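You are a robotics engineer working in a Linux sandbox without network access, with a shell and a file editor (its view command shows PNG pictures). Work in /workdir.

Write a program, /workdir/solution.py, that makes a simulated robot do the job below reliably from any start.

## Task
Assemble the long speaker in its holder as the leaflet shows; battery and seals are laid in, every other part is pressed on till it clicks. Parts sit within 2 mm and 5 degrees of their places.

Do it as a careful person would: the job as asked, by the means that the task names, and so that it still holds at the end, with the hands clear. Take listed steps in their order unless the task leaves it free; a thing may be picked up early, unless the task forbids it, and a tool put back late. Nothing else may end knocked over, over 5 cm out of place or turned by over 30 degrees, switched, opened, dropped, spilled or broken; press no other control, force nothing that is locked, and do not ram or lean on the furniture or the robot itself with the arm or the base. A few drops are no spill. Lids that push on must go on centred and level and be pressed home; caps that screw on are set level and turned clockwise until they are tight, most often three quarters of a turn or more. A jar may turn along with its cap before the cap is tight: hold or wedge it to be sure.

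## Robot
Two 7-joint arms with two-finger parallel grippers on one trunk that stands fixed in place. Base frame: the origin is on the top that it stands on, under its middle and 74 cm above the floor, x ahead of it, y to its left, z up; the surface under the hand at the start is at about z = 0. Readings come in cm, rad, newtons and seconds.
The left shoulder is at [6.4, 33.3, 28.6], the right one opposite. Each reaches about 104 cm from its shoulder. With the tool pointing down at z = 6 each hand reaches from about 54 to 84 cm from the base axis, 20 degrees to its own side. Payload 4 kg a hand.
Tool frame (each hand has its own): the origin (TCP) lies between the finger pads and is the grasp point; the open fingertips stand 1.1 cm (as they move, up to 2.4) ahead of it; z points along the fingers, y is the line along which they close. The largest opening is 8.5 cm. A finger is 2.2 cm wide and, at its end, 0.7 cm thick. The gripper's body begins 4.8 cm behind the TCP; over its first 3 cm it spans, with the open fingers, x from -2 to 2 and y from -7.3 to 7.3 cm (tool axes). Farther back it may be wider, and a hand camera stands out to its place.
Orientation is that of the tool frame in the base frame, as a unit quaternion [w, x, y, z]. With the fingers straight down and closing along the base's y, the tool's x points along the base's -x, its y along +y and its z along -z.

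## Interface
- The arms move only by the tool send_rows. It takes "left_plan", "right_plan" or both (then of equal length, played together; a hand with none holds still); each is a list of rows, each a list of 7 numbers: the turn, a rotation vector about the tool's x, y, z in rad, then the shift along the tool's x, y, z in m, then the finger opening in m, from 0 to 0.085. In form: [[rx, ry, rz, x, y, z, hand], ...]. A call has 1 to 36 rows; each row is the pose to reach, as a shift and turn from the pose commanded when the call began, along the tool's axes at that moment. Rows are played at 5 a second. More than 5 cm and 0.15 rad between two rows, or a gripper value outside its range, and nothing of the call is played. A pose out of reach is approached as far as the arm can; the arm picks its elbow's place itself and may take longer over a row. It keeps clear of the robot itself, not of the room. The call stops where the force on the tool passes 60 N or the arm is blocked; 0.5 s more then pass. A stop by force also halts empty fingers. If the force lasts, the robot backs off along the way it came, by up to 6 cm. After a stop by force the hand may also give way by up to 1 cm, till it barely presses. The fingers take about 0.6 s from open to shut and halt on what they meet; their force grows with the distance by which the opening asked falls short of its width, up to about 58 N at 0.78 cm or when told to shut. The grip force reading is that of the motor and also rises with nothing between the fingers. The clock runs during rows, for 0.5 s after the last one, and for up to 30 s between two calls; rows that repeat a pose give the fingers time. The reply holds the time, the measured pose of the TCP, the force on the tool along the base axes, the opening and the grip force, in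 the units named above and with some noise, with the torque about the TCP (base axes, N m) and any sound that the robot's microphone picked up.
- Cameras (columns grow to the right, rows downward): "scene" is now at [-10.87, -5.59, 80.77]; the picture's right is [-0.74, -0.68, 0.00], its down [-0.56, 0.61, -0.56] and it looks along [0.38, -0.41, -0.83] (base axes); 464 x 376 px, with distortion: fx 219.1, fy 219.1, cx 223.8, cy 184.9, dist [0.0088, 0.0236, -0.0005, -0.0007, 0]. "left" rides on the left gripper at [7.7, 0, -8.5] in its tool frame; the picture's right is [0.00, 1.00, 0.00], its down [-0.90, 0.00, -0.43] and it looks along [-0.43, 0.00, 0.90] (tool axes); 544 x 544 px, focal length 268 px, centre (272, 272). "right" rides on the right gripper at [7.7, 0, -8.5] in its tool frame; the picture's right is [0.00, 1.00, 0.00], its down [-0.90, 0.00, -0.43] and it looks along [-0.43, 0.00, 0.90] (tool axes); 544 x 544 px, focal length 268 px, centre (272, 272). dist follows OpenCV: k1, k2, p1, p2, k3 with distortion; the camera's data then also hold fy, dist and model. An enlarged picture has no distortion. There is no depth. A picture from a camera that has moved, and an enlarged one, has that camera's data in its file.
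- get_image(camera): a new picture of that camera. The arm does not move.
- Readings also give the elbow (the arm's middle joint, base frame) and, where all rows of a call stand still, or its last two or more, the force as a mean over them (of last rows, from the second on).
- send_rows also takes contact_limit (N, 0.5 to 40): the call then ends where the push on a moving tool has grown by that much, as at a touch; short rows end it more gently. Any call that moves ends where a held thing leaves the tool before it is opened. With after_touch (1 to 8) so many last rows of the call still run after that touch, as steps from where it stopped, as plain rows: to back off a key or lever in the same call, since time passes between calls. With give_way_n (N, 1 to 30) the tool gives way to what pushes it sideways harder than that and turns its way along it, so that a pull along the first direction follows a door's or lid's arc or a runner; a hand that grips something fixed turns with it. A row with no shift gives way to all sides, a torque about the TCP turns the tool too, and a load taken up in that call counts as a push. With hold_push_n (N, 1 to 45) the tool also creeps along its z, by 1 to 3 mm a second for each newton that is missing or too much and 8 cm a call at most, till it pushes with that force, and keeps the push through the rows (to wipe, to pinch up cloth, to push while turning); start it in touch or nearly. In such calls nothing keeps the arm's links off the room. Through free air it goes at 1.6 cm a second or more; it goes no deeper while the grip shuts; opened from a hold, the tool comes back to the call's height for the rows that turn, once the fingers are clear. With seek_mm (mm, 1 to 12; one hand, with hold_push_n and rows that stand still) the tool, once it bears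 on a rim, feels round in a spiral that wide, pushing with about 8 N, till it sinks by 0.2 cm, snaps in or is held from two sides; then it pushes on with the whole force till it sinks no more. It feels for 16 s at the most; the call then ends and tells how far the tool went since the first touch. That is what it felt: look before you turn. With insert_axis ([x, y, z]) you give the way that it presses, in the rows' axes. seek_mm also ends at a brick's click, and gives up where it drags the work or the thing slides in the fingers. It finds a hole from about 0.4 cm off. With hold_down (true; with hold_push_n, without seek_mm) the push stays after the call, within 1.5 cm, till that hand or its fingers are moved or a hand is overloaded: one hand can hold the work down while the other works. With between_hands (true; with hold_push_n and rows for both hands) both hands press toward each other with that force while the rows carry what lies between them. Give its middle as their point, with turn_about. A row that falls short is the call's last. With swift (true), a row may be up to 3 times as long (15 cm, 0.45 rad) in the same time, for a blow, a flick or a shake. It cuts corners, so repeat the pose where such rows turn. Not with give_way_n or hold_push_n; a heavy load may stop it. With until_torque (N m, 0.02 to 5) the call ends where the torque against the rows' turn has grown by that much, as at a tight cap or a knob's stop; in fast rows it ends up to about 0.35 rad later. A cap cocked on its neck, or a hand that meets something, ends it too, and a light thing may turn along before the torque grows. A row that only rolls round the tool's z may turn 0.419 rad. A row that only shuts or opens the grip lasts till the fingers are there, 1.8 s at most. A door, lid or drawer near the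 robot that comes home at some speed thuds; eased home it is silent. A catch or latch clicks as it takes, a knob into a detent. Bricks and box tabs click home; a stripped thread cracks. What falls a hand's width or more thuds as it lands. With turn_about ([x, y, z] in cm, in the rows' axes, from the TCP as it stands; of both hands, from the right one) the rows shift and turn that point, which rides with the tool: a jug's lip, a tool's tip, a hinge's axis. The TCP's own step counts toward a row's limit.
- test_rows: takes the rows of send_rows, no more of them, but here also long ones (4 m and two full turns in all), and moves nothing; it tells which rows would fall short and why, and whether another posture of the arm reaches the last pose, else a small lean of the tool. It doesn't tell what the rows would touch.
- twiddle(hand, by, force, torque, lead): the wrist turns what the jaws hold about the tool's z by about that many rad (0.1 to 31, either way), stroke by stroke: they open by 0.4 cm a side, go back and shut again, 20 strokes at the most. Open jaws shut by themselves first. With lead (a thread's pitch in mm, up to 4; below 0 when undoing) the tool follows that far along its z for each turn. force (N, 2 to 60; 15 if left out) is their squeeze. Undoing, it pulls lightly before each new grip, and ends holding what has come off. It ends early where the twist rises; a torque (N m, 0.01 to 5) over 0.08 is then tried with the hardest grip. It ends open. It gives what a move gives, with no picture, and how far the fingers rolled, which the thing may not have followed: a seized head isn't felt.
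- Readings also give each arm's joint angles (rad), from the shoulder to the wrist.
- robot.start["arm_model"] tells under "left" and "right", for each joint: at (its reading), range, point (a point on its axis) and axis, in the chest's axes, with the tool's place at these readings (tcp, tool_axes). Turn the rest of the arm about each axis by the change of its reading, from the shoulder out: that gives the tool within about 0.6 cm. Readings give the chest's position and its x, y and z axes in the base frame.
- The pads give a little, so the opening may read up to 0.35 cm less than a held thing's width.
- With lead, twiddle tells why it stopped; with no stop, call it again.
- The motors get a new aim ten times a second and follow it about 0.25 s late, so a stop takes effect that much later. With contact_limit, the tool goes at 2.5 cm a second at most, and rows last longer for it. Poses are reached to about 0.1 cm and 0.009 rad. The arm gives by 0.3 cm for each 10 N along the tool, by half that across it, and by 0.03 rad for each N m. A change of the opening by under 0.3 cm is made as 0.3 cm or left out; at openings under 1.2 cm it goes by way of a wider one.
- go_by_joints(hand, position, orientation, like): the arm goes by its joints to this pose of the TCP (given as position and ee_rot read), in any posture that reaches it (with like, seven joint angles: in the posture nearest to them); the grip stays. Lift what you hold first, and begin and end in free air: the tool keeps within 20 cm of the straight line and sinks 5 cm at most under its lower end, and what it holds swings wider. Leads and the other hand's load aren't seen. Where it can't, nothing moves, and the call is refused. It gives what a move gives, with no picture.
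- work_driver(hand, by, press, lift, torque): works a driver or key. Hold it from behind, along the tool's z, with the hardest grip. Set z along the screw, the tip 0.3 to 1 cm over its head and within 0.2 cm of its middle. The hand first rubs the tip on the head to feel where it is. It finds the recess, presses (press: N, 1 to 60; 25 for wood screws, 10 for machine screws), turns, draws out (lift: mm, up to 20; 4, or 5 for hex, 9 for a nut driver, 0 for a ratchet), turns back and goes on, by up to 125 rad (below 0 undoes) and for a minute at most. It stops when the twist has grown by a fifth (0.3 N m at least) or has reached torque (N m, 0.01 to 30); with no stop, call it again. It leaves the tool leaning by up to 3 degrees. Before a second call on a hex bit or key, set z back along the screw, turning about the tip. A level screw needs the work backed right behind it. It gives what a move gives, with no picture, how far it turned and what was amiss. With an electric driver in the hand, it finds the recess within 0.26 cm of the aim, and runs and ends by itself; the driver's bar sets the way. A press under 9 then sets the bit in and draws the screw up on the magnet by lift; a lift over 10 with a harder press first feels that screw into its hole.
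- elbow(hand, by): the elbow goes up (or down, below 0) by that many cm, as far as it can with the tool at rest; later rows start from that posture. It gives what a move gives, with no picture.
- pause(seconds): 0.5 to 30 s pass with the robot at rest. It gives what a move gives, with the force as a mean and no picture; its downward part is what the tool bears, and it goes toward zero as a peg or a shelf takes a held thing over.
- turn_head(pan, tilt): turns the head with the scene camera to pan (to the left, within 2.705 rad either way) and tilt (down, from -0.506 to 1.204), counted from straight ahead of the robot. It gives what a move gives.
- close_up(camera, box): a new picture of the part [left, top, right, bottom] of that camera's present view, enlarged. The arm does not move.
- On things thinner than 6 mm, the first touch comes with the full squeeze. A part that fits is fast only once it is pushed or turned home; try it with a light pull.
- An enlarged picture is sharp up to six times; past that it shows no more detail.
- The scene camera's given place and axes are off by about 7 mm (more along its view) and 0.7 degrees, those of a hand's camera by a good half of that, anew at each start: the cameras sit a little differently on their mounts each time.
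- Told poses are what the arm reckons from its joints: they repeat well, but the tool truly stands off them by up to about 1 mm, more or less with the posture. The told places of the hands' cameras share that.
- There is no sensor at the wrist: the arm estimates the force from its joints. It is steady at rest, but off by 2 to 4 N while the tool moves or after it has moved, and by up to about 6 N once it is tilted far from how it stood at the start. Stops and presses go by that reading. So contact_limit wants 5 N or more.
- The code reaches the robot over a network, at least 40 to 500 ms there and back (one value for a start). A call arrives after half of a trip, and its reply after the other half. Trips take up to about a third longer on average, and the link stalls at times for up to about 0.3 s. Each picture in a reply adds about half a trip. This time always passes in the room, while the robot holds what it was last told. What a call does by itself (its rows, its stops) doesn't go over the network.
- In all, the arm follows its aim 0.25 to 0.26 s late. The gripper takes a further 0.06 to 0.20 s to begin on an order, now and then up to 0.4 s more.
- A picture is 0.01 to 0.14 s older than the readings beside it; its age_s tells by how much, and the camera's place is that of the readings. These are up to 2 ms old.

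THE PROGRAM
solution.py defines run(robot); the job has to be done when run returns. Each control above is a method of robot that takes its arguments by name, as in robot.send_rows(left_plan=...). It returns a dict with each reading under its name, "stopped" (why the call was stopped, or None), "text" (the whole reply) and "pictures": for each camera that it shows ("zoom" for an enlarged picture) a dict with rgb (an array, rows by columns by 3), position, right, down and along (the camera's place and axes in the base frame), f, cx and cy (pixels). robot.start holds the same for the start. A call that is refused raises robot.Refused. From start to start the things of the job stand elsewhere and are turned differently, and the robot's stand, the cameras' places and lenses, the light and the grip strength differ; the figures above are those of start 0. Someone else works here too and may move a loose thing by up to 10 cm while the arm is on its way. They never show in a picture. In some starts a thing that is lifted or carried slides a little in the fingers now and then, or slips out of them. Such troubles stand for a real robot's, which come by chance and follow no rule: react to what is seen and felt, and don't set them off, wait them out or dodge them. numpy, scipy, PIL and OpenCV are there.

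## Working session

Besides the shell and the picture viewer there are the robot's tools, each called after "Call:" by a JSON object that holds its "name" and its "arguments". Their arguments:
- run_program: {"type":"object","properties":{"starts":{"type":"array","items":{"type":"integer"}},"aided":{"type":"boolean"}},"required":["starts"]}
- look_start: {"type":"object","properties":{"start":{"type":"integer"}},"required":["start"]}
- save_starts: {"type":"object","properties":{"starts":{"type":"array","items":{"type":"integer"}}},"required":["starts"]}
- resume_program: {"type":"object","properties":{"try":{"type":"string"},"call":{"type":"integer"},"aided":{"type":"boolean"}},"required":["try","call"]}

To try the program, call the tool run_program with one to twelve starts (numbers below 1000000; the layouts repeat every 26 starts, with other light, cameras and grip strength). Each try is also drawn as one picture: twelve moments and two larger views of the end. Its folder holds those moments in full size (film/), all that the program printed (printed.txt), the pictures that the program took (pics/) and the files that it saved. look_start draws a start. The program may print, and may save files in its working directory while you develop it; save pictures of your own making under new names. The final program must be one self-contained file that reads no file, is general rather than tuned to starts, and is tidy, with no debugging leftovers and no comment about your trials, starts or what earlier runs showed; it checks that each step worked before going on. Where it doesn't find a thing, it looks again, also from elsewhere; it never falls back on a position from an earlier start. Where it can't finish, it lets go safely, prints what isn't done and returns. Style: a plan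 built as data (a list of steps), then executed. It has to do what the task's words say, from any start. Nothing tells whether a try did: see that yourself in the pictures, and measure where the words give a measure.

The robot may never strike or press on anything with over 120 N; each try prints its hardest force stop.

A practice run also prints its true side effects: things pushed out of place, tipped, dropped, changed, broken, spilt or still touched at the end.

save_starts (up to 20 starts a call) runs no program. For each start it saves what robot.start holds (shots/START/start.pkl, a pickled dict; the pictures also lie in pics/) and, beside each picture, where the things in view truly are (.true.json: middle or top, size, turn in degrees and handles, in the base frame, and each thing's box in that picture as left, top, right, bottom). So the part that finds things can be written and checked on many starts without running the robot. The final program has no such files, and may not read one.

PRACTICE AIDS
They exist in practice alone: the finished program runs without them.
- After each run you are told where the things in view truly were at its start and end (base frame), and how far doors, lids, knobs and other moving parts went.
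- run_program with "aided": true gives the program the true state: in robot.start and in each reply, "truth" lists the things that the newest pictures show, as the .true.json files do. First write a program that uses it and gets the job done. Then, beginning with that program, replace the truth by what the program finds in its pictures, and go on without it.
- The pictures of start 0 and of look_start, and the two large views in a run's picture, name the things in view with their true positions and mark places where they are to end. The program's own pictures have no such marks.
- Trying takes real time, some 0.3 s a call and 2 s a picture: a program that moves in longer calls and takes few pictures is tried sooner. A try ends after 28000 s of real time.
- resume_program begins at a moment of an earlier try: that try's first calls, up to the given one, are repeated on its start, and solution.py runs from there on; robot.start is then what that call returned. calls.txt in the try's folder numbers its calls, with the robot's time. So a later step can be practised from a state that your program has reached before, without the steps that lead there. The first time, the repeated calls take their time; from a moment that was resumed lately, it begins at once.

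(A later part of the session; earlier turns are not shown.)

```bash
cd /workdir; ls; wc -l src/*.py dev/*.py; cat src/a_geom.py src/b_models.py
```

```text
__pycache__
dev
pics
runs
shots
solution.py
src
start0
   194 src/a_geom.py
   193 src/b_models.py
   140 src/c_vision.py
   185 src/d_arms.py
   158 src/e_room.py
    87 src/f_survey.py
   277 src/g_job.py
    75 dev/base.py
    13 dev/cal1.py
    18 dev/cal2.py
    39 dev/cal3.py
    38 dev/cal4.py
    24 dev/cal5.py
    13 dev/cal6.py
    12 dev/cal7.py
    47 dev/dbg.py
    15 dev/e1.py
   107 dev/lab.py
    20 dev/lab2.py
    11 dev/mont.py
     9 dev/t1.py
    11 dev/t10.py
    22 dev/t11.py
     8 dev/t12.py
    11 dev/t13.py
    15 dev/t14.py
    37 dev/t2.py
    18 dev/t3.py
    10 dev/t4.py
    13 dev/t5.py
    39 dev/t6.py
    13 dev/t7.py
    11 dev/t8.py
    15 dev/t9.py
    50 dev/x1.py
    18 dev/x2.py
    18 dev/x3.py
    14 dev/x4.py
    25 dev/x5.py
  2023 total
"""Assembles the long speaker in its holder, step by step as the leaflet shows.

Lengths are in cm and angles in rad unless a name says otherwise. A pose is a 4 x 4 matrix.
"""
from dataclasses import dataclass, field, replace
from functools import cache
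from itertools import islice, product, takewhile

import cv2
import numpy as np
from scipy import fft
from scipy.spatial.transform import Rotation


# ---------------------------------------------------------------- poses

def turn(axis, angle):
    cos, sin = np.cos(angle), np.sin(angle)
    if axis == "y":
        return np.array([[cos, 0, sin], [0, 1, 0], [-sin, 0, cos]])
    return np.array([[cos, -sin, 0], [sin, cos, 0], [0, 0, 1]])


def pose(position=(0, 0, 0), axes=None):
    result = np.eye(4)
    result[:3, 3] = position
    if axes is not None:
        result[:3, :3] = axes
    return result


def flat_pose(x, y, z, yaw):
    return pose((x, y, z), turn("z", yaw))


def nudge(step):
    """The pose for a step (x, y, z, rotation vector)."""
    return pose(step[:3], Rotation.from_rotvec(step[3:]).as_matrix())


def step_of(frame):
    return np.r_[frame[:3, 3], Rotation.from_matrix(frame[:3, :3]).as_rotvec()]


def inverse(frame):
    return pose(-frame[:3, :3].T @ frame[:3, 3], frame[:3, :3].T)


def carry(frame, points):
    return np.asarray(points, float) @ frame[:3, :3].T + frame[:3, 3]


def shifted(frame, by):
    return pose(frame[:3, 3] + by, frame[:3, :3])


def at_height(frame, height):
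    return pose((*frame[:2, 3], height), frame[:3, :3])


def yaw_of(frame):
    return np.arctan2(frame[1, 0], frame[0, 0])


def unit(vectors):
    return vectors / np.maximum(np.linalg.norm(vectors, axis=-1, keepdims=True), 1e-9)


# ---------------------------------------------------------------- shapes

UP = np.array([0.0, 0.0, 1.0])


@dataclass(frozen=True)
class Block:
    """An upright prism over a rectangle with round corners; holes are blocks taken out of it."""
    x: float
    y: float
    length: float
    width: float
    foot: float
    top: float
    corner: float = 0.0
    bevel: float = 0.0
    holes: tuple = ()
    edges: str = "top foot side"
    colour: str = ""

    def moved(self, x, y, z):
        return replace(self, x=self.x + x, y=self.y + y, foot=self.foot + z, top=self.top + z,
                       holes=tuple(hole.moved(x, y, z) for hole in self.holes))

    def outside(self, points):
        """How far points lie outside the outline, seen from above."""
        a = np.abs(points[..., 0] - self.x) - self.length / 2 + self.corner
        b = np.abs(points[..., 1] - self.y) - self.width / 2 + self.corner
        side = np.hypot(np.maximum(a, 0), np.maximum(b, 0)) + np.minimum(np.maximum(a, b), 0) - self.corner
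        for hole in self.holes:
            side = np.maximum(side, -hole.outside(points))
        return side

    def distance(self, points):
        side = self.outside(points)
        level = np.maximum(self.foot - points[..., 2], points[..., 2] - self.top)
        return np.hypot(np.maximum(side, 0), np.maximum(level, 0)) + np.minimum(np.maximum(side, level), 0)

    def hides(self, eye, points, grow=-0.02):
        """Which of the points the block hides from the eye."""
        low = np.array([self.x - self.length / 2, self.y - self.width / 2, self.foot]) - grow
        high = np.array([self.x + self.length / 2, self.y + self.width / 2, self.top]) + grow
        rays = eye - points + 1e-9
        a, b = (low - points) / rays, (high - points) / rays
        enter = np.maximum(np.minimum(a, b).max(1), 0.004)
        leave = np.minimum(np.maximum(a, b).min(1), 1.0)
        hidden = enter < leave
        along = enter[hidden, None] + (leave - enter)[hidden, None] * np.linspace(0.01, 0.99, 7)
        inner = points[hidden, None] + along[..., None] * rays[hidden, None]
        hidden[hidden] = (self.outside(inner) < grow).any(1)
        return hidden

    def outline(self, spacing):
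        """Points round the outline, with their outward normals."""
        half = np.array([self.length, self.width]) / 2 - self.corner
        corners = half * np.array([[1, 1], [-1, 1], [-1, -1], [1, -1]])
        points, angles = [], []
        for k in range(4):
            start, end = corners[k - 1], corners[k]
            for t in spread(np.linalg.norm(end - start), spacing):
                points.append(start + (end - start) * t)
                angles.append(k * np.pi / 2)
            for t in spread(self.corner * np.pi / 2, spacing):
                points.append(end)
                angles.append((k + t) * np.pi / 2)
        normals = np.c_[np.cos(angles), np.sin(angles), np.zeros(len(angles))]
        return np.c_[np.reshape(points, (-1, 2)) + (self.x, self.y), normals[:, 2]] + self.corner * normals, normals

    def edge_samples(self, spacing, sign=1):
        """Rows of (core point, one face's normal, the other's, radius) along the block's edges."""
        points, normals = self.outline(spacing)
        normals = normals * sign
        rows = []
        for name, level, face in (("top", self.top, UP), ("foot", self.foot, -UP)):
            if name in self.edges:
                core = points + level * UP - self.bevel * (normals + face)
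                rows.append(np.c_[core, normals, np.tile(np.r_[face, self.bevel], (len(core), 1))])
        if "side" in self.edges and sign > 0:
            radius, height = max(self.corner, self.bevel), self.top - self.foot - 2 * self.bevel
            for a, b in ((1, 1), (-1, 1), (-1, -1), (1, -1)):
                x, y = self.x + a * (self.length / 2 - radius), self.y + b * (self.width / 2 - radius)
                for t in spread(height, spacing):
                    rows.append([[x, y, self.foot + self.bevel + t * height, a, 0, 0, 0, b, 0, radius]])
        rows += [hole.edge_samples(spacing, -1) for hole in self.holes]
        return np.vstack(rows) if rows else np.zeros((0, 10))


def spread(length, spacing):
    count = int(length / spacing + 0.4321)
    return (np.arange(count) + 0.5) / max(count, 1)


def rod(x, y, diameter, foot, top, **rest):
    return Block(x, y, diameter, diameter, foot, top, diameter / 2, **rest)


class Shape:
    """A body made of blocks."""

    def __init__(self, spacing, *blocks):
        self.blocks = blocks
        self.samples = np.vstack([block.edge_samples(spacing) for block in blocks])
        self.low = np.min([(b.x - b.length / 2, b.y - b.width / 2, b.foot) for b in blocks], axis=0)
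        self.high = np.max([(b.x + b.length / 2, b.y + b.width / 2, b.top) for b in blocks], axis=0)
        self.middle = (self.low + self.high) / 2
        self.corners = np.stack(np.meshgrid(*zip(self.low, self.high)), axis=-1).reshape(-1, 3)
        self.radius = np.linalg.norm(self.high - self.low) / 2

    def distance(self, points):
        return np.min([block.distance(points) for block in self.blocks], axis=0)

    def hides(self, eye, points, grow=-0.02):
        return np.any([block.hides(eye, points, grow) for block in self.blocks], axis=0)

    def edges_seen(self, eye):
        """Points and directions of the edges that an eye (in the shape's frame) sees."""
        core, first, second = self.samples[:, :3], self.samples[:, 3:6], self.samples[:, 6:9]
        radius = self.samples[:, 9]
        sight, along, middle = unit(eye - core), np.cross(first, second), unit(first + second)
        faces = ((first * sight).sum(1) > 0).astype(int) + ((second * sight).sum(1) > 0)
        grazing = unit(np.cross(along, sight))
        grazing *= np.sign((grazing * middle).sum(1, keepdims=True))
        points = core + radius[:, None] * np.where(faces[:, None] == 1, grazing, middle)
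        keep = (faces == 1) | (faces == 2) & (radius < 0.13)
        keep[keep] = ~self.hides(eye, points[keep] + 0.02 * sight[keep], -0.02 - self.blocks[0].bevel / 3)
        return points[keep], along[keep]


# ---------------------------------------------------------------- the speaker and its parts

BOTH = (1, -1)
ALONG, ACROSS = 0.0, np.pi / 2


@dataclass(frozen=True)
class Grip:
    """Where the fingers take a part: at x, closing in a direction, on faces between two heights.

    They let go by opening by the slack and sliding along x. A grip that cannot seat the part only moves it.
    """
    x: float
    direction: float
    width: float
    low: float
    high: float
    slack: float = 0.5
    squeeze: float = 0.4
    slide: float = 0.0
    drop: float = 0.0
    seats: bool = True


def tips(x, opening, height, *directions):
    """Ways to set the fingertips on top of a part."""
    return tuple(Grip(x, direction, opening, height, height + 0.05, slack=0) for direction in directions)


@dataclass(frozen=True, eq=False)
class Kind:
    """A kind of part; it looks the same in so many turns about its upright axis. One with presses clicks home."""
    name: str
    shape: Shape
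    turns: int
    grips: tuple
    presses: tuple = ()


ROUND = 24

SHELL = Shape(
    0.12,
    Block(0, 0, 19, 5.6, 0.8, 4.8, 0.5, edges="top",
          holes=(Block(0, 0, 18.4, 5, 1.2, 4.8, 0.2, edges="top"),)),
    Block(0, 0, 19, 5.6, 0.8, 1.2, 0.5, edges=""),
    *(Block(x, 0, 0.25, 1.6, 1.2, 1.9, edges="top") for x in (-8.375, -1.625)),
    *(Block(x, 1.3 * side, 0.8, 0.3, 1.2, 1.9, edges="top") for x in (-7.2, -3.6) for side in BOTH),
    *(rod(x, 1.7 * side, 0.8, 1.2, 1.8, edges="top") for x in (1.2, 6.4, 8.4) for side in BOTH))

HOLDER = Shape(
    0.2,
    Block(0, 0, 23.6, 9.6, 0, 0.8, edges="top"),
    *(Block(6.5 * end, 3.41 * side, 2.95, 1.15, 0.8, 2.6, bevel=0.15, colour="blue") for end in BOTH for side in BOTH),
    *(Block(10.11 * end, 0, 1.15, 2.95, 0.8, 2.6, bevel=0.15, colour="blue") for end in BOTH))

BATTERY = Kind("battery", Shape(
    0.08,
    Block(0, 0, 6.4, 2.2, 0, 1.6, 0.3, 0.3),
    Block(0, 0, 4.8, 1.6, 1.5, 1.61, edges="", colour="blue"),
    *(Block(2.4 * end, 0, 0.002, 1.7, 1.5, 1.62, edges="top") for end in BOTH)),
    2, (Grip(2.75, ACROSS, 2.2, 0.8, 1.6, slack=0.1, slide=1.9),
        Grip(0, ACROSS, 2.2, 0.3, 1.4, seats=False), Grip(0, ALONG, 6.4, 0.3, 1.4, seats=False)))

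CLIP = Kind("clip", Shape(
    0.05,
    Block(0, 0, 1.4, 2.9, 1.0, 1.3, bevel=0.06, edges="top side", colour="white"),
    *(Block(0, 1.3 * side, 1.4, 0.3, 0, 1.0, edges="foot side") for side in BOTH)),
    2, (Grip(0, ALONG, 1.4, 0.93, 1.3), Grip(0, ACROSS, 2.9, 0.93, 1.3, seats=False)),
    tips(0, 0, 1.3, ALONG, ACROSS))

BOARD = Kind("board", Shape(
    0.08,
    Block(0, 0, 8.2, 4.4, 0, 0.16, colour="green",
          holes=(rod(-3.6, -1.7, 0.47, 0, 0.16, edges="top"), rod(1.6, 1.7, 0.47, 0, 0.16, edges="top"))),
    Block(-2.7, 0, 1.8, 0.8, 0.16, 0.56, colour="black"),
    *(Block(0.2 + 0.3525 * fin, 0, 0.19, 1.6, 0.16, 1.56, edges="top") for fin in range(-2, 3)),
    *(Block(2.8, y, 1.2, 1.2, 0.16, 0.86, edges="top") for y in (1.1, -1.5)),
    rod(2.8, 1.1, 0.6, 0.86, 4.35, bevel=0.12, edges="top side"),
    rod(2.8, -1.5, 0.6, 0.86, 4.15, bevel=0.12, edges="top side"),
    *(rod(x, y, 0.56, 0.16, 0.86, edges="top") for x, y in ((-1.2, 1.6), (-0.4, 1.7), (0.4, -1.7)))),
    1, (Grip(0.2, ACROSS, 1.6, 0.96, 1.56, slack=0.4), Grip(0.2, ALONG, 1.6, 0.96, 1.56, slack=0.4)),
    tips(0.2, 0, 1.56, ALONG, ACROSS))

MODULE = Kind("module", Shape(
    0.05,
    Block(0, 0, 2.4, 1.4, 0.4, 0.6, edges="top side", colour="red"),
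    *(Block(0, 0.575 * side, 2.4, 0.25, 0, 0.4, edges="foot side") for side in BOTH),
    Block(0, 0, 1.6, 1.15, 0.6, 1.0, edges="top side")),
    2, (Grip(0, ACROSS, 1.4, 0.12, 0.6), Grip(0, ALONG, 2.4, 0.12, 0.6, seats=False)),
    tips(0, 0, 1.0, ALONG, ACROSS))

BAFFLE = Kind("baffle", Shape(
    0.1,
    Block(0, 0, 19, 5.6, 0.6, 1.0, 0.5, colour="black",
          holes=(*(rod(x, 0, 3.3, 0.6, 1.0, edges="foot") for x in (-6.6, 2.8)), rod(-1.9, 0, 2.85, 0.6, 1.0),
                 *(rod(7.6, y, 0.78, 0.6, 1.0) for y in (1.1, -1.5)))),
    *(rod(x, 0, 3.6, 1.0, 1.35, edges="top", holes=(rod(x, 0, 3.3, 1.0, 1.35, edges="top"),)) for x in (-6.6, 2.8)),
    *(rod(x, 2.3 * side, 0.32, 1.0, 1.7, edges="") for x in (-9, 5.2) for side in BOTH),
    *(Block(0, 2.325 * side, 17, 0.25, 0, 0.6, edges="") for side in BOTH)),
    1, (Grip(0.3, ACROSS, 5.6, 0.6, 1.0, slack=0.8), *(Grip(5 * end, ACROSS, 5.6, 0.3, 1.0, seats=False) for end in BOTH)),
    tips(0.3, 3.8, 1.0, ACROSS))

SEAL = Kind("seal", Shape(
    0.06,
    rod(0, 0, 4.4, 0, 0.4, colour="orange", holes=(rod(0, 0, 3.7, 0, 0.4),))),
    ROUND, (Grip(1.88, ALONG, 0.65, 0.16, 0.4, slack=0.7, squeeze=0.65, drop=0.2),))

DRIVER = Kind("driver", Shape(
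    0.06,
    rod(0, 0, 4.4, 1.87, 2.37, colour="black"),
    rod(0, 0, 3.22, 2.37, 2.4, edges="top", holes=(rod(0, 0, 2.5, 2.36, 2.38, edges="top"),)),
    rod(0, 0, 1.0, 2.37, 2.45, edges="", colour="copper"),
    rod(0, 0, 3.2, 1.55, 1.87, edges=""),
    rod(0, 0, 2.2, 0, 1.55, edges="")),
    ROUND, (Grip(0, ALONG, 4.4, 1.9, 2.37),), tips(0, 3.3, 2.37, ALONG))

DISC = Kind("bass disc", Shape(
    0.06,
    rod(0, 0, 3.6, 0.5, 0.9, colour="black"),
    rod(0, 0, 2.2, 0.9, 1.6, bevel=0.08, edges="top side"),
    rod(0, 0, 2.75, 0, 0.5, edges="")),
    ROUND, (Grip(0, ALONG, 2.2, 1.0, 1.55),), tips(0, 0, 1.6, ALONG))

BUTTON = Kind("button", Shape(0.04, rod(0, 0, 1.4, 0, 1.1, bevel=0.08, colour="orange")),
              ROUND, (Grip(0, ALONG, 1.4, 0.25, 1.05),), tips(0, 0, 1.1, ALONG))

KNOB = Kind("knob", Shape(0.05, rod(0, 0, 1.97, 0, 1.5, bevel=0.1, colour="black")),
            ROUND, (Grip(0, ALONG, 2.0, 0.4, 1.45),), tips(0, 0, 1.5, ALONG))

GRILLE = Kind("grille", Shape(
    0.1,
    Block(0, 0, 15.2, 5.6, 0, 1.6, 0.5, colour="white", holes=(Block(0, 0, 14.36, 4.76, 1.5, 1.6, edges="top"),)),
    Block(0, 0, 14.36, 4.76, 1.3, 1.5, edges="", colour="black")),
    2, (Grip(0, ACROSS, 5.6, 0.4, 1.6, slack=0.8), Grip(5.8, ACROSS, 5.6, 0.3, 1.6, seats=False)),
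    tips(0, 4.4, 1.6, ACROSS))


# ---------------------------------------------------------------- the gripper

WIDE_OPEN = 8.5
DOWN = np.diag([-1.0, 1.0, -1.0])
MOUNT = pose((7.7, 0, -8.44), Rotation.from_euler("zy", (np.pi / 2, -0.4459)).as_matrix())


def tip_ahead(opening):
    """How far the fingertips stand ahead of the tool's origin."""
    return np.sqrt(33.05 - (opening / 2 - 0.57) ** 2) - 3.3


@cache
def gripper_shape(opening):
    """What the gripper hides from its own camera."""
    half, tip = opening / 2, tip_ahead(opening)
    fingers = [Block(0, side * (half + inner + thick / 2), wide, thick, tip - foot, tip - top, edges="")
               for side in BOTH
               for wide, inner, thick, top, foot in ((2.2, 0, 0.7, 0, 3.8), (1.5, 0.7, 0.7, 0.6, 3.8),
                                                     (2.8, 0.1, 3.4, 3.7, 6.5), (4.0, -0.3, 4.5, 5.5, 9.0))]
    return Shape(1.0, *fingers, Block(0, 0, 2.4, 8, -12, -4.8, edges=""), rod(0, 0, 7.6, -12, -7.2, edges=""))


@cache
def gripper_balls(opening):
    """Balls (x, y, z, radius) in the tool's frame that cover the hand and keep it clear of things."""
    half, tip = opening / 2, tip_ahead(opening)
    pads = [(x, y, back, 0) for x in np.linspace(-1.1, 1.1, 5) for y in (0.12, 0.72) for back in (0, 0.5, 1.2, 2.0, 3.0)]
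    carriers = [(x, 1.33, back, 0) for x in (-0.75, 0, 0.75) for back in (1.0, 1.7, 2.4, 3.1, 3.7)]
    knuckles = [(x, y, back, radius) for x in (-0.5, 0.5)
                for y, back, radius in ((1.2, 4.7, 0.9), (2.3, 5.3, 1.1), (2.0, 7.0, 1.8), (1.5, 9.0, 2.0))]
    fingers = [(x, side * (half + y), tip - back, radius) for x, y, back, radius in pads + carriers + knuckles
               for side in BOTH]
    body = [(0, 0, -7.3, 2.6), (0, 4.6, -9.5, 2.6), (0, -4.6, -9.5, 2.6), (8.2, 0, -9.8, 3.6), (5, 0, -12.5, 3.0),
            *((0, 0, -z, 4.8) for z in (12, 16, 20, 24, 28, 31))]
    return np.array(fingers + body)


class FingerEdges:
    """Edges of the wide open gripper that its own camera sees."""
    LINES = (((1.1, 4.88, -2.5), (1.1, 4.88, 0.4)), ((1.1, 4.39, -2.5), (1.1, 4.39, 0.4)),
             ((-1.1, 4.25, -2.4), (-1.1, 4.25, 0.4)), ((1.1, 4.45, -2.62), (1.1, 4.8, -2.62)),
             ((0.95, 4.4, 0.94), (0.95, 4.8, 0.94)), ((1.13, 0.85, -4.87), (1.13, 1.4, -4.87)),
             ((1.13, 0.1, -5.045), (1.13, 0.7, -4.895)))

    def __init__(self):
        ends = np.array([np.multiply(line, (1, side, 1)) for line in self.LINES for side in BOTH])
        share = np.linspace(0, 1, 16)[:, None, None]
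        self.points = (ends[:, 0] * (1 - share) + ends[:, 1] * share).reshape(-1, 3)
        self.directions = np.tile(unit(ends[:, 1] - ends[:, 0]), (len(share), 1))

    def edges_seen(self, eye):
        return self.points, self.directions
```

```bash
cd /workdir; cat src/c_vision.py src/d_arms.py
```

```text
# ---------------------------------------------------------------- fitting shapes to pictures

def camera_pose(picture):
    left, _, right = np.linalg.svd(np.c_[picture["right"], picture["down"], picture["along"]])
    return pose(picture["position"], left @ right)


class View:
    """A picture with its camera's pose, and the (shape, frame) pairs that may hide things in it."""

    def __init__(self, picture, camera, hiders=()):
        self.rgb, self.camera, self.hiders = picture["rgb"], camera, list(hiders)
        self.eye, self.size = camera[:3, 3], np.array(self.rgb.shape[1::-1])
        self.focal, self.centre = picture["f"], np.array([picture["cx"], picture["cy"]]) - 0.5
        self.tone = np.log(cv2.GaussianBlur(self.rgb.astype(np.float32), (0, 0), 0.8) + 20)

    def depth(self, points):
        return np.maximum((points - self.eye) @ self.camera[:3, 2], 1e-3)

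    def project(self, points):
        return self.centre + self.focal * ((points - self.eye) @ self.camera[:3, :2]) / self.depth(points)[..., None]

    def shows(self, points):
        pixels = self.project(points)
        seen = ((pixels > 4) & (pixels < self.size - 5)).all(1)
        for shape, frame in self.hiders:
            back = inverse(frame)
            seen[seen] = ~shape.hides(carry(back, self.eye), carry(back, points[seen]), 0.06)
        return seen

    def edges(self, shape, frame):
        """The shape's visible edge points, their pixels and the edges' normals in the picture."""
        points, directions = shape.edges_seen(carry(inverse(frame), self.eye))
        points, directions = carry(frame, points), directions @ frame[:3, :3].T
        seen = self.shows(points)
        points, pixels = points[seen], self.project(points[seen])
        tangents = unit(self.project(points + 1e-3 * directions[seen]) - pixels)
        return points, pixels, tangents[:, ::-1] * (-1, 1)

    def nearest_edges(self, pixels, normals, reach):
        """For each pixel, the way along its normal to the likeliest edge, and that edge's weight."""
        span = int(3 * reach) + 3
        steps = np.arange(-span, span + 0.1, 0.5)
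        line = pixels[:, None] + steps[:, None] * normals[:, None]
        aside = normals[:, None, ::-1] * (-1, 1)
        profile = np.mean([sample(self.tone, line + k * aside) for k in range(-2, 3)], axis=0)
        slope, steps = np.linalg.norm(profile[:, 4:] - profile[:, :-4], axis=2) / 2, steps[3:-3]
        before, here, after = slope[:, :-2], slope[:, 1:-1], slope[:, 2:]
        weight = (here >= before) * (here > after) * (here > 0.012) * here / (here + 0.06)
        weight = weight * np.exp(-steps ** 2 / (2 * reach ** 2))
        best = np.arange(len(pixels)), weight.argmax(1)
        bend = np.minimum(before[best] - 2 * here[best] + after[best], -1e-9)
        return steps[best[1]] + 0.5 * np.clip(0.5 * (before[best] - after[best]) / bend, -1, 1), weight[best]

    def agreement(self, shape, frame, pivot, steps, grain):
        """How well the shape's edges lie along those in the picture after each of the pivot's steps."""
        points, _, normals = self.edges(shape, frame)
        if len(points) < 3:
            return np.zeros(len(steps))
        few = slice(None, None, len(points) // 160 + 1)
        local, blur = carry(inverse(pivot), points[few]), grain * self.focal / np.median(self.depth(points))
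        moved = carry(pivot, local @ Rotation.from_rotvec(steps[:, 3:]).as_matrix().transpose(0, 2, 1) + steps[:, None, :3])
        pixels = self.project(moved).clip(0, self.size - 1)
        low, high = np.maximum(pixels.min((0, 1)) - 8, 0).astype(int), (pixels.max((0, 1)) + 8).astype(int)
        field = cv2.GaussianBlur(edge_field(self.tone[low[1]:high[1], low[0]:high[0]]), (0, 0), max(blur, 0.5))
        return (sample(field, pixels - low) * doubled(normals[few])).sum(2).mean(1)


def sample(image, pixels):
    return cv2.remap(image, pixels.astype(np.float32), None, cv2.INTER_LINEAR, borderMode=cv2.BORDER_REPLICATE)


def doubled(directions):
    """Directions in a plane with their angles doubled, so that opposite ones are the same."""
    x, y = directions[..., 0], directions[..., 1]
    return np.stack([x * x - y * y, 2 * x * y], axis=-1)


def edge_field(tone):
    """For each pixel, the doubled normal of the edge through it, as long as the edge is clear (up to 1)."""
    slopes = np.stack([cv2.Sobel(tone, cv2.CV_32F, *order, scale=1 / 8) for order in ((1, 0), (0, 1))], axis=-1)
    strength = np.sqrt((slopes ** 2).sum((2, 3)))
    return doubled(slopes).sum(2) / (strength * (strength + 0.08) + 1e-9)[..., None]


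@dataclass
class Fit:
    frame: np.ndarray
    match: float


SCATTER = np.random.default_rng(0).normal(size=(5000, 6))


def find(views, shape, frame, leeway, pivot=None, grain=0.06):
    """The best fit from the frame itself and from the likeliest of many poses round it."""
    pivot = frame if pivot is None else pivot
    steps, starts = SCATTER * leeway, [np.zeros(6)]
    scores = sum(view.agreement(shape, frame, pivot, steps, grain) for view in views)
    for _ in range(3):
        starts.append(steps[scores.argmax()])
        scores[np.linalg.norm((steps - starts[-1]) * (1, 1, 1, 3, 3, 3), axis=1) < 3 * grain] = -1
    return max((fit(views, shape, frame, leeway, pivot, 2 * grain, start) for start in starts), key=lambda found: found.match)


def fit(views, shape, frame, leeway, pivot=None, reach=0.15, step=(0, 0, 0, 0, 0, 0)):
    """Moves the frame, beginning with the step, till the shape's edges lie on those in the views.

    The leeway tells how far it is likely to move along and about the pivot's axes.
    """
    pivot = frame if pivot is None else pivot
    held, stiffness = inverse(pivot) @ frame, np.diag(1 / np.maximum(leeway, 1e-5) ** 2)
    step, match = np.array(step, float), 0.0
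    for width in np.geomspace(reach, 0.02, 5).tolist() + [0.02]:
        now = pivot @ nudge(step)
        rows = np.vstack([edge_rows(view, shape, now @ held, now, width) for view in views])
        if len(rows) < 12:
            return Fit(frame, 0.0)
        slopes, gaps, scales, weights = rows[:, :6], rows[:, 6], rows[:, 7], rows[:, 8]
        change = np.zeros(6)
        for _ in range(4):
            trust = weights / (1 + ((gaps - slopes @ change) / scales) ** 2) * 40 / len(rows) / (scales / 2) ** 2
            change = np.linalg.solve((slopes.T * trust) @ slopes + stiffness, (slopes.T * trust) @ gaps - stiffness @ step)
        step, match = step + change, weights.mean()
    return Fit(pivot @ nudge(step) @ held, match)


def edge_rows(view, shape, frame, pivot, width):
    """For each edge point: its slopes by a step of the pivot, its gap, the gap's scale and a weight."""
    points, pixels, normals = view.edges(shape, frame)
    if len(points) < 3:
        return np.zeros((0, 9))
    pixel_size = view.depth(points) / view.focal
    reach = max(width / np.median(pixel_size), 1.0)
    gaps, weights = view.nearest_edges(pixels, normals, reach)
    outward = ((pixels - view.centre) * normals).sum(1) / view.focal
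    slopes = np.c_[normals, -outward] @ view.camera[:3, :3].T @ pivot[:3, :3]
    return np.c_[slopes, np.cross(carry(inverse(pivot), points), slopes), gaps * pixel_size, reach * pixel_size, weights]


# ---------------------------------------------------------------- the arms

UPPER_ARM, FOREARM, WRIST_TO_TOOL = 42.08, 31.43, 30.95
SHOULDER = {"left": np.array([6.0, 33.0, 28.58]), "right": np.array([6.0, -33.0, 28.58])}
JOINT_SIGNS = {"left": np.array([-1, 1, 1, 1, 1, 1, 1]), "right": np.array([1, 1, -1, 1, -1, 1, -1])}
JOINT_LOW = np.array([-2.6, -0.25, 0, 0.3, -2.0, 0.2, -np.pi])
JOINT_HIGH = np.array([2.6, 1.6, 0, 2.5, 2.0, 1.95, np.pi])
HALF_TURN = np.diag([-1.0, -1.0, 1.0])
GIVE = np.array([0.015, 0.015, 0.03])


class Trouble(Exception):
    """A step did not go as it should."""


def joints_for(side, tool):
    """The joint angles for a tool pose, with the elbow up, or None where it is too far."""
    wrist = tool[:3, 3] - WRIST_TO_TOOL * tool[:3, 2] - SHOULDER[side]
    bend = (wrist @ wrist - UPPER_ARM ** 2 - FOREARM ** 2) / (2 * UPPER_ARM * FOREARM)
    if abs(bend) > 1:
        return None
    elbow, swing = np.arccos(bend), np.arctan2(wrist[1], wrist[0])
    lift = np.arctan2(np.hypot(*wrist[:2]), wrist[2]) - np.arctan2(FOREARM * np.sin(elbow), UPPER_ARM + FOREARM * bend)
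    rest = (turn("z", swing) @ turn("y", lift + elbow)).T @ tool[:3, :3] @ HALF_TURN
    return np.array([swing, lift, 0, elbow, np.arctan2(rest[1, 2], rest[0, 2]), np.arccos(np.clip(rest[2, 2], -1, 1)),
                     np.arctan2(rest[2, 1], -rest[2, 0])])


def tool_at(side, joints):
    swing, lift, _, elbow = joints[:4]
    upper, fore = turn("z", swing) @ turn("y", lift), turn("z", swing) @ turn("y", lift + elbow)
    axes = fore @ turn("z", joints[4]) @ turn("y", joints[5]) @ turn("z", joints[6]) @ HALF_TURN
    return pose(SHOULDER[side] + UPPER_ARM * upper[:, 2] + FOREARM * fore[:, 2] + WRIST_TO_TOOL * axes[:, 2], axes)


def arm_balls(side, joints):
    """Balls that cover the upper arm and the forearm."""
    swing = turn("z", joints[0])
    elbow = SHOULDER[side] + UPPER_ARM * swing @ turn("y", joints[1])[:, 2]
    wrist = elbow + FOREARM * swing @ turn("y", joints[1] + joints[3])[:, 2]
    centres = np.vstack([np.linspace(SHOULDER[side], elbow, 6)[2:], np.linspace(elbow, wrist, 5)[1:]])
    return np.c_[centres, np.full(len(centres), 6.0)]


def reaches(side, tool, count=7):
    joints = joints_for(side, tool)
    return joints is not None and ((JOINT_LOW <= joints) & (joints <= JOINT_HIGH))[:count].all()


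def between(start, end, stride, swing=0.12):
    """Poses along the straight way from start to end, the end among them."""
    step = step_of(inverse(start) @ end)
    count = int(max(np.linalg.norm(step[:3]) / stride, np.linalg.norm(step[3:]) / swing)) + 1
    return [start @ nudge(step * (k + 1) / count) for k in range(count)]


class Hand:
    """One arm with its gripper and camera."""

    def __init__(self, robot, side):
        self.robot, self.side = robot, side
        self.mount_error, self.offset = None, np.zeros(3)
        self.opening, self.clicks = WIDE_OPEN, 0
        self.read(robot.start)
        self.aim = self.reading

    @property
    def pose(self):
        return shifted(self.reading, self.offset)

    def read(self, reply):
        axes = Rotation.from_quat(np.roll(reply[self.side + "_ee_rot"], -1)).as_matrix()
        self.reading = pose(reply[self.side + "_position"], axes)
        self.force = np.array(reply[self.side + "_wrist_force"])
        self.width = reply[self.side + "_width"]
        self.joints = reply[self.side + "_joint angles"] * JOINT_SIGNS[self.side]
        self.squeeze = reply[self.side + "_grip_force"]
        self.clicks += "snap" in (reply.get("heard") or "")
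        self.reply = reply

    def play(self, poses, loaded=False, **options):
        """Sends the tool through the poses in one call; tells why it was stopped, if it was."""
        goals = [shifted(goal, -self.offset) for goal in poses]
        steps = [step_of(inverse(self.aim) @ goal) for goal in goals]
        rows = [[*step[3:].tolist(), *(step[:3] / 100).tolist(), self.opening / 100] for step in steps]
        self.read(self.robot.send_rows(**{self.side + "_plan": rows}, **options))
        lag = self.reading[:3, 3] - goals[-1][:3, 3]
        if loaded and not self.reply["stopped"]:
            self.aim = goals[-1]
        elif self.reply["stopped"] or np.linalg.norm(lag) > 0.4:
            self.aim = shifted(self.reading, -GIVE * self.force)
        elif np.linalg.norm(self.force) < 5:
            self.aim = shifted(pose(goals[-1][:3, 3], self.reading[:3, :3]), 0.35 * lag)
        else:
            self.aim = goals[-1]
        return self.reply["stopped"]

    def follow(self, waypoints, stride=3.0, **options):
        """Sends the tool along straight lines; a repeated waypoint is a rest."""
        poses = [shifted(self.aim, self.offset)]
        for waypoint in waypoints:
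            poses += between(poses[-1], waypoint, stride)
        for first in range(1, len(poses), 22):
            stopped = self.play(poses[first:first + 22], **options)
            if stopped:
                return stopped
        return None

    def go(self, *waypoints, stride=3.0, **options):
        """A move that has to arrive."""
        stopped = self.follow([*waypoints, waypoints[-1]], stride, **options)
        if stopped or np.linalg.norm(self.pose[:3, 3] - waypoints[-1][:3, 3]) > 0.6:
            raise Trouble(f"the {self.side} hand did not arrive: {stopped or 'it fell short'}")

    def swing_to(self, goal):
        """Goes by the joints, which also puts the elbow up; tells whether that was possible."""
        orientation = np.roll(Rotation.from_matrix(goal[:3, :3]).as_quat(), 1)
        like = joints_for(self.side, goal) * JOINT_SIGNS[self.side]
        try:
            self.read(self.robot.go_by_joints(hand=self.side, position=goal[:3, 3].tolist(),
                                              orientation=orientation.tolist(), like=like.tolist()))
        except self.robot.Refused:
            return False
        arrived = not self.reply["stopped"] and np.linalg.norm(self.reading[:3, 3] - goal[:3, 3]) < 0.3
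        self.aim = pose(goal[:3, 3], self.reading[:3, :3]) if arrived else self.reading
        return arrived

    def rise(self, height, stride=1.5):
        self.go(shifted(self.pose, height * UP), stride=stride)

    def press(self, force, depth):
        """Presses straight down till a click, the force or the depth is reached, and lets up again."""
        start, rest, clicks = self.pose, self.force.clip(-2, 2), self.clicks
        lead, give = np.zeros(3), 0.035
        for _ in range(8):
            missing = force * UP + rest - self.force
            if self.clicks > clicks or missing[2] < 3 or start[2, 3] - self.pose[2, 3] > depth:
                break
            lead -= missing.clip(-14, 14) * (0.015, 0.015, 0.9 * give)
            if self.play([shifted(start, lead)] * 2, loaded=True):
                break
            give = np.clip((self.pose[2, 3] - start[2, 3] - lead[2]) / max(self.force[2] - rest[2], 3), 0.03, 0.1)
            note_press(self, start)
        self.play([at_height(start, self.pose[2, 3] + 0.05)] * 2)

    def set_opening(self, opening):
        self.opening = float(np.clip(opening, 0, WIDE_OPEN))
        self.play([shifted(self.aim, self.offset)] * 2)

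    def picture(self, box):
        return self.robot.close_up(camera=self.side, box=[float(edge) for edge in box])["pictures"]["zoom"]

    def box_round(self, points):
        """The square part of the camera's view that holds the points."""
        seen = carry(inverse(self.pose @ MOUNT @ self.mount_error), points)
        pixels = np.clip(272 + 267.9 * seen[:, :2] / np.maximum(seen[:, 2:], 1), 0, 544)
        half = np.clip(np.ptp(pixels, axis=0).max() / 2 + 8, 46, 272)
        middle = np.clip((pixels.min(0) + pixels.max(0)) / 2, half, 544 - half)
        return np.r_[middle - half, middle + half]

    def view_of(self, picture):
        camera = camera_pose(picture)
        tool = camera @ inverse(MOUNT)
        self.offset = tool[:3, 3] - self.reading[:3, 3]
        return View(picture, camera @ self.mount_error, [(gripper_shape(round(self.width, 1)), tool)])

    def look_at(self, points):
        return self.view_of(self.picture(self.box_round(points)))

    def look_round(self):
        """The camera's whole view, put together from four enlarged pictures."""
        tiles = [[self.picture((x, y, x + 272, y + 272)) for x in (0, 272)] for y in (0, 272)]
        return self.view_of({**tiles[0][0], "rgb": np.vstack([np.hstack([tile["rgb"] for tile in row]) for row in tiles])})

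    def calibrate(self):
        """Finds how the camera really sits, from the edges of the open fingers."""
        boxes = ((40, 270, 230, 460), (314, 270, 504, 460), (182, 364, 362, 544))
        views = [View(self.picture(box), MOUNT) for box in boxes]
        rough = find(views, FingerEdges(), np.eye(4), (0.45, 0.45, 0.7, 0.004, 0.004, 0.005), MOUNT, 0.1).frame
        best = find(views, FingerEdges(), rough, (0.15, 0.15, 0.2, 0.006, 0.006, 0.006), rough @ MOUNT, 0.05)
        if best.match < 0.5:
            raise Trouble(f"the {self.side} camera does not see its fingers well")
        self.mount_error = inverse(best.frame @ MOUNT) @ MOUNT
```

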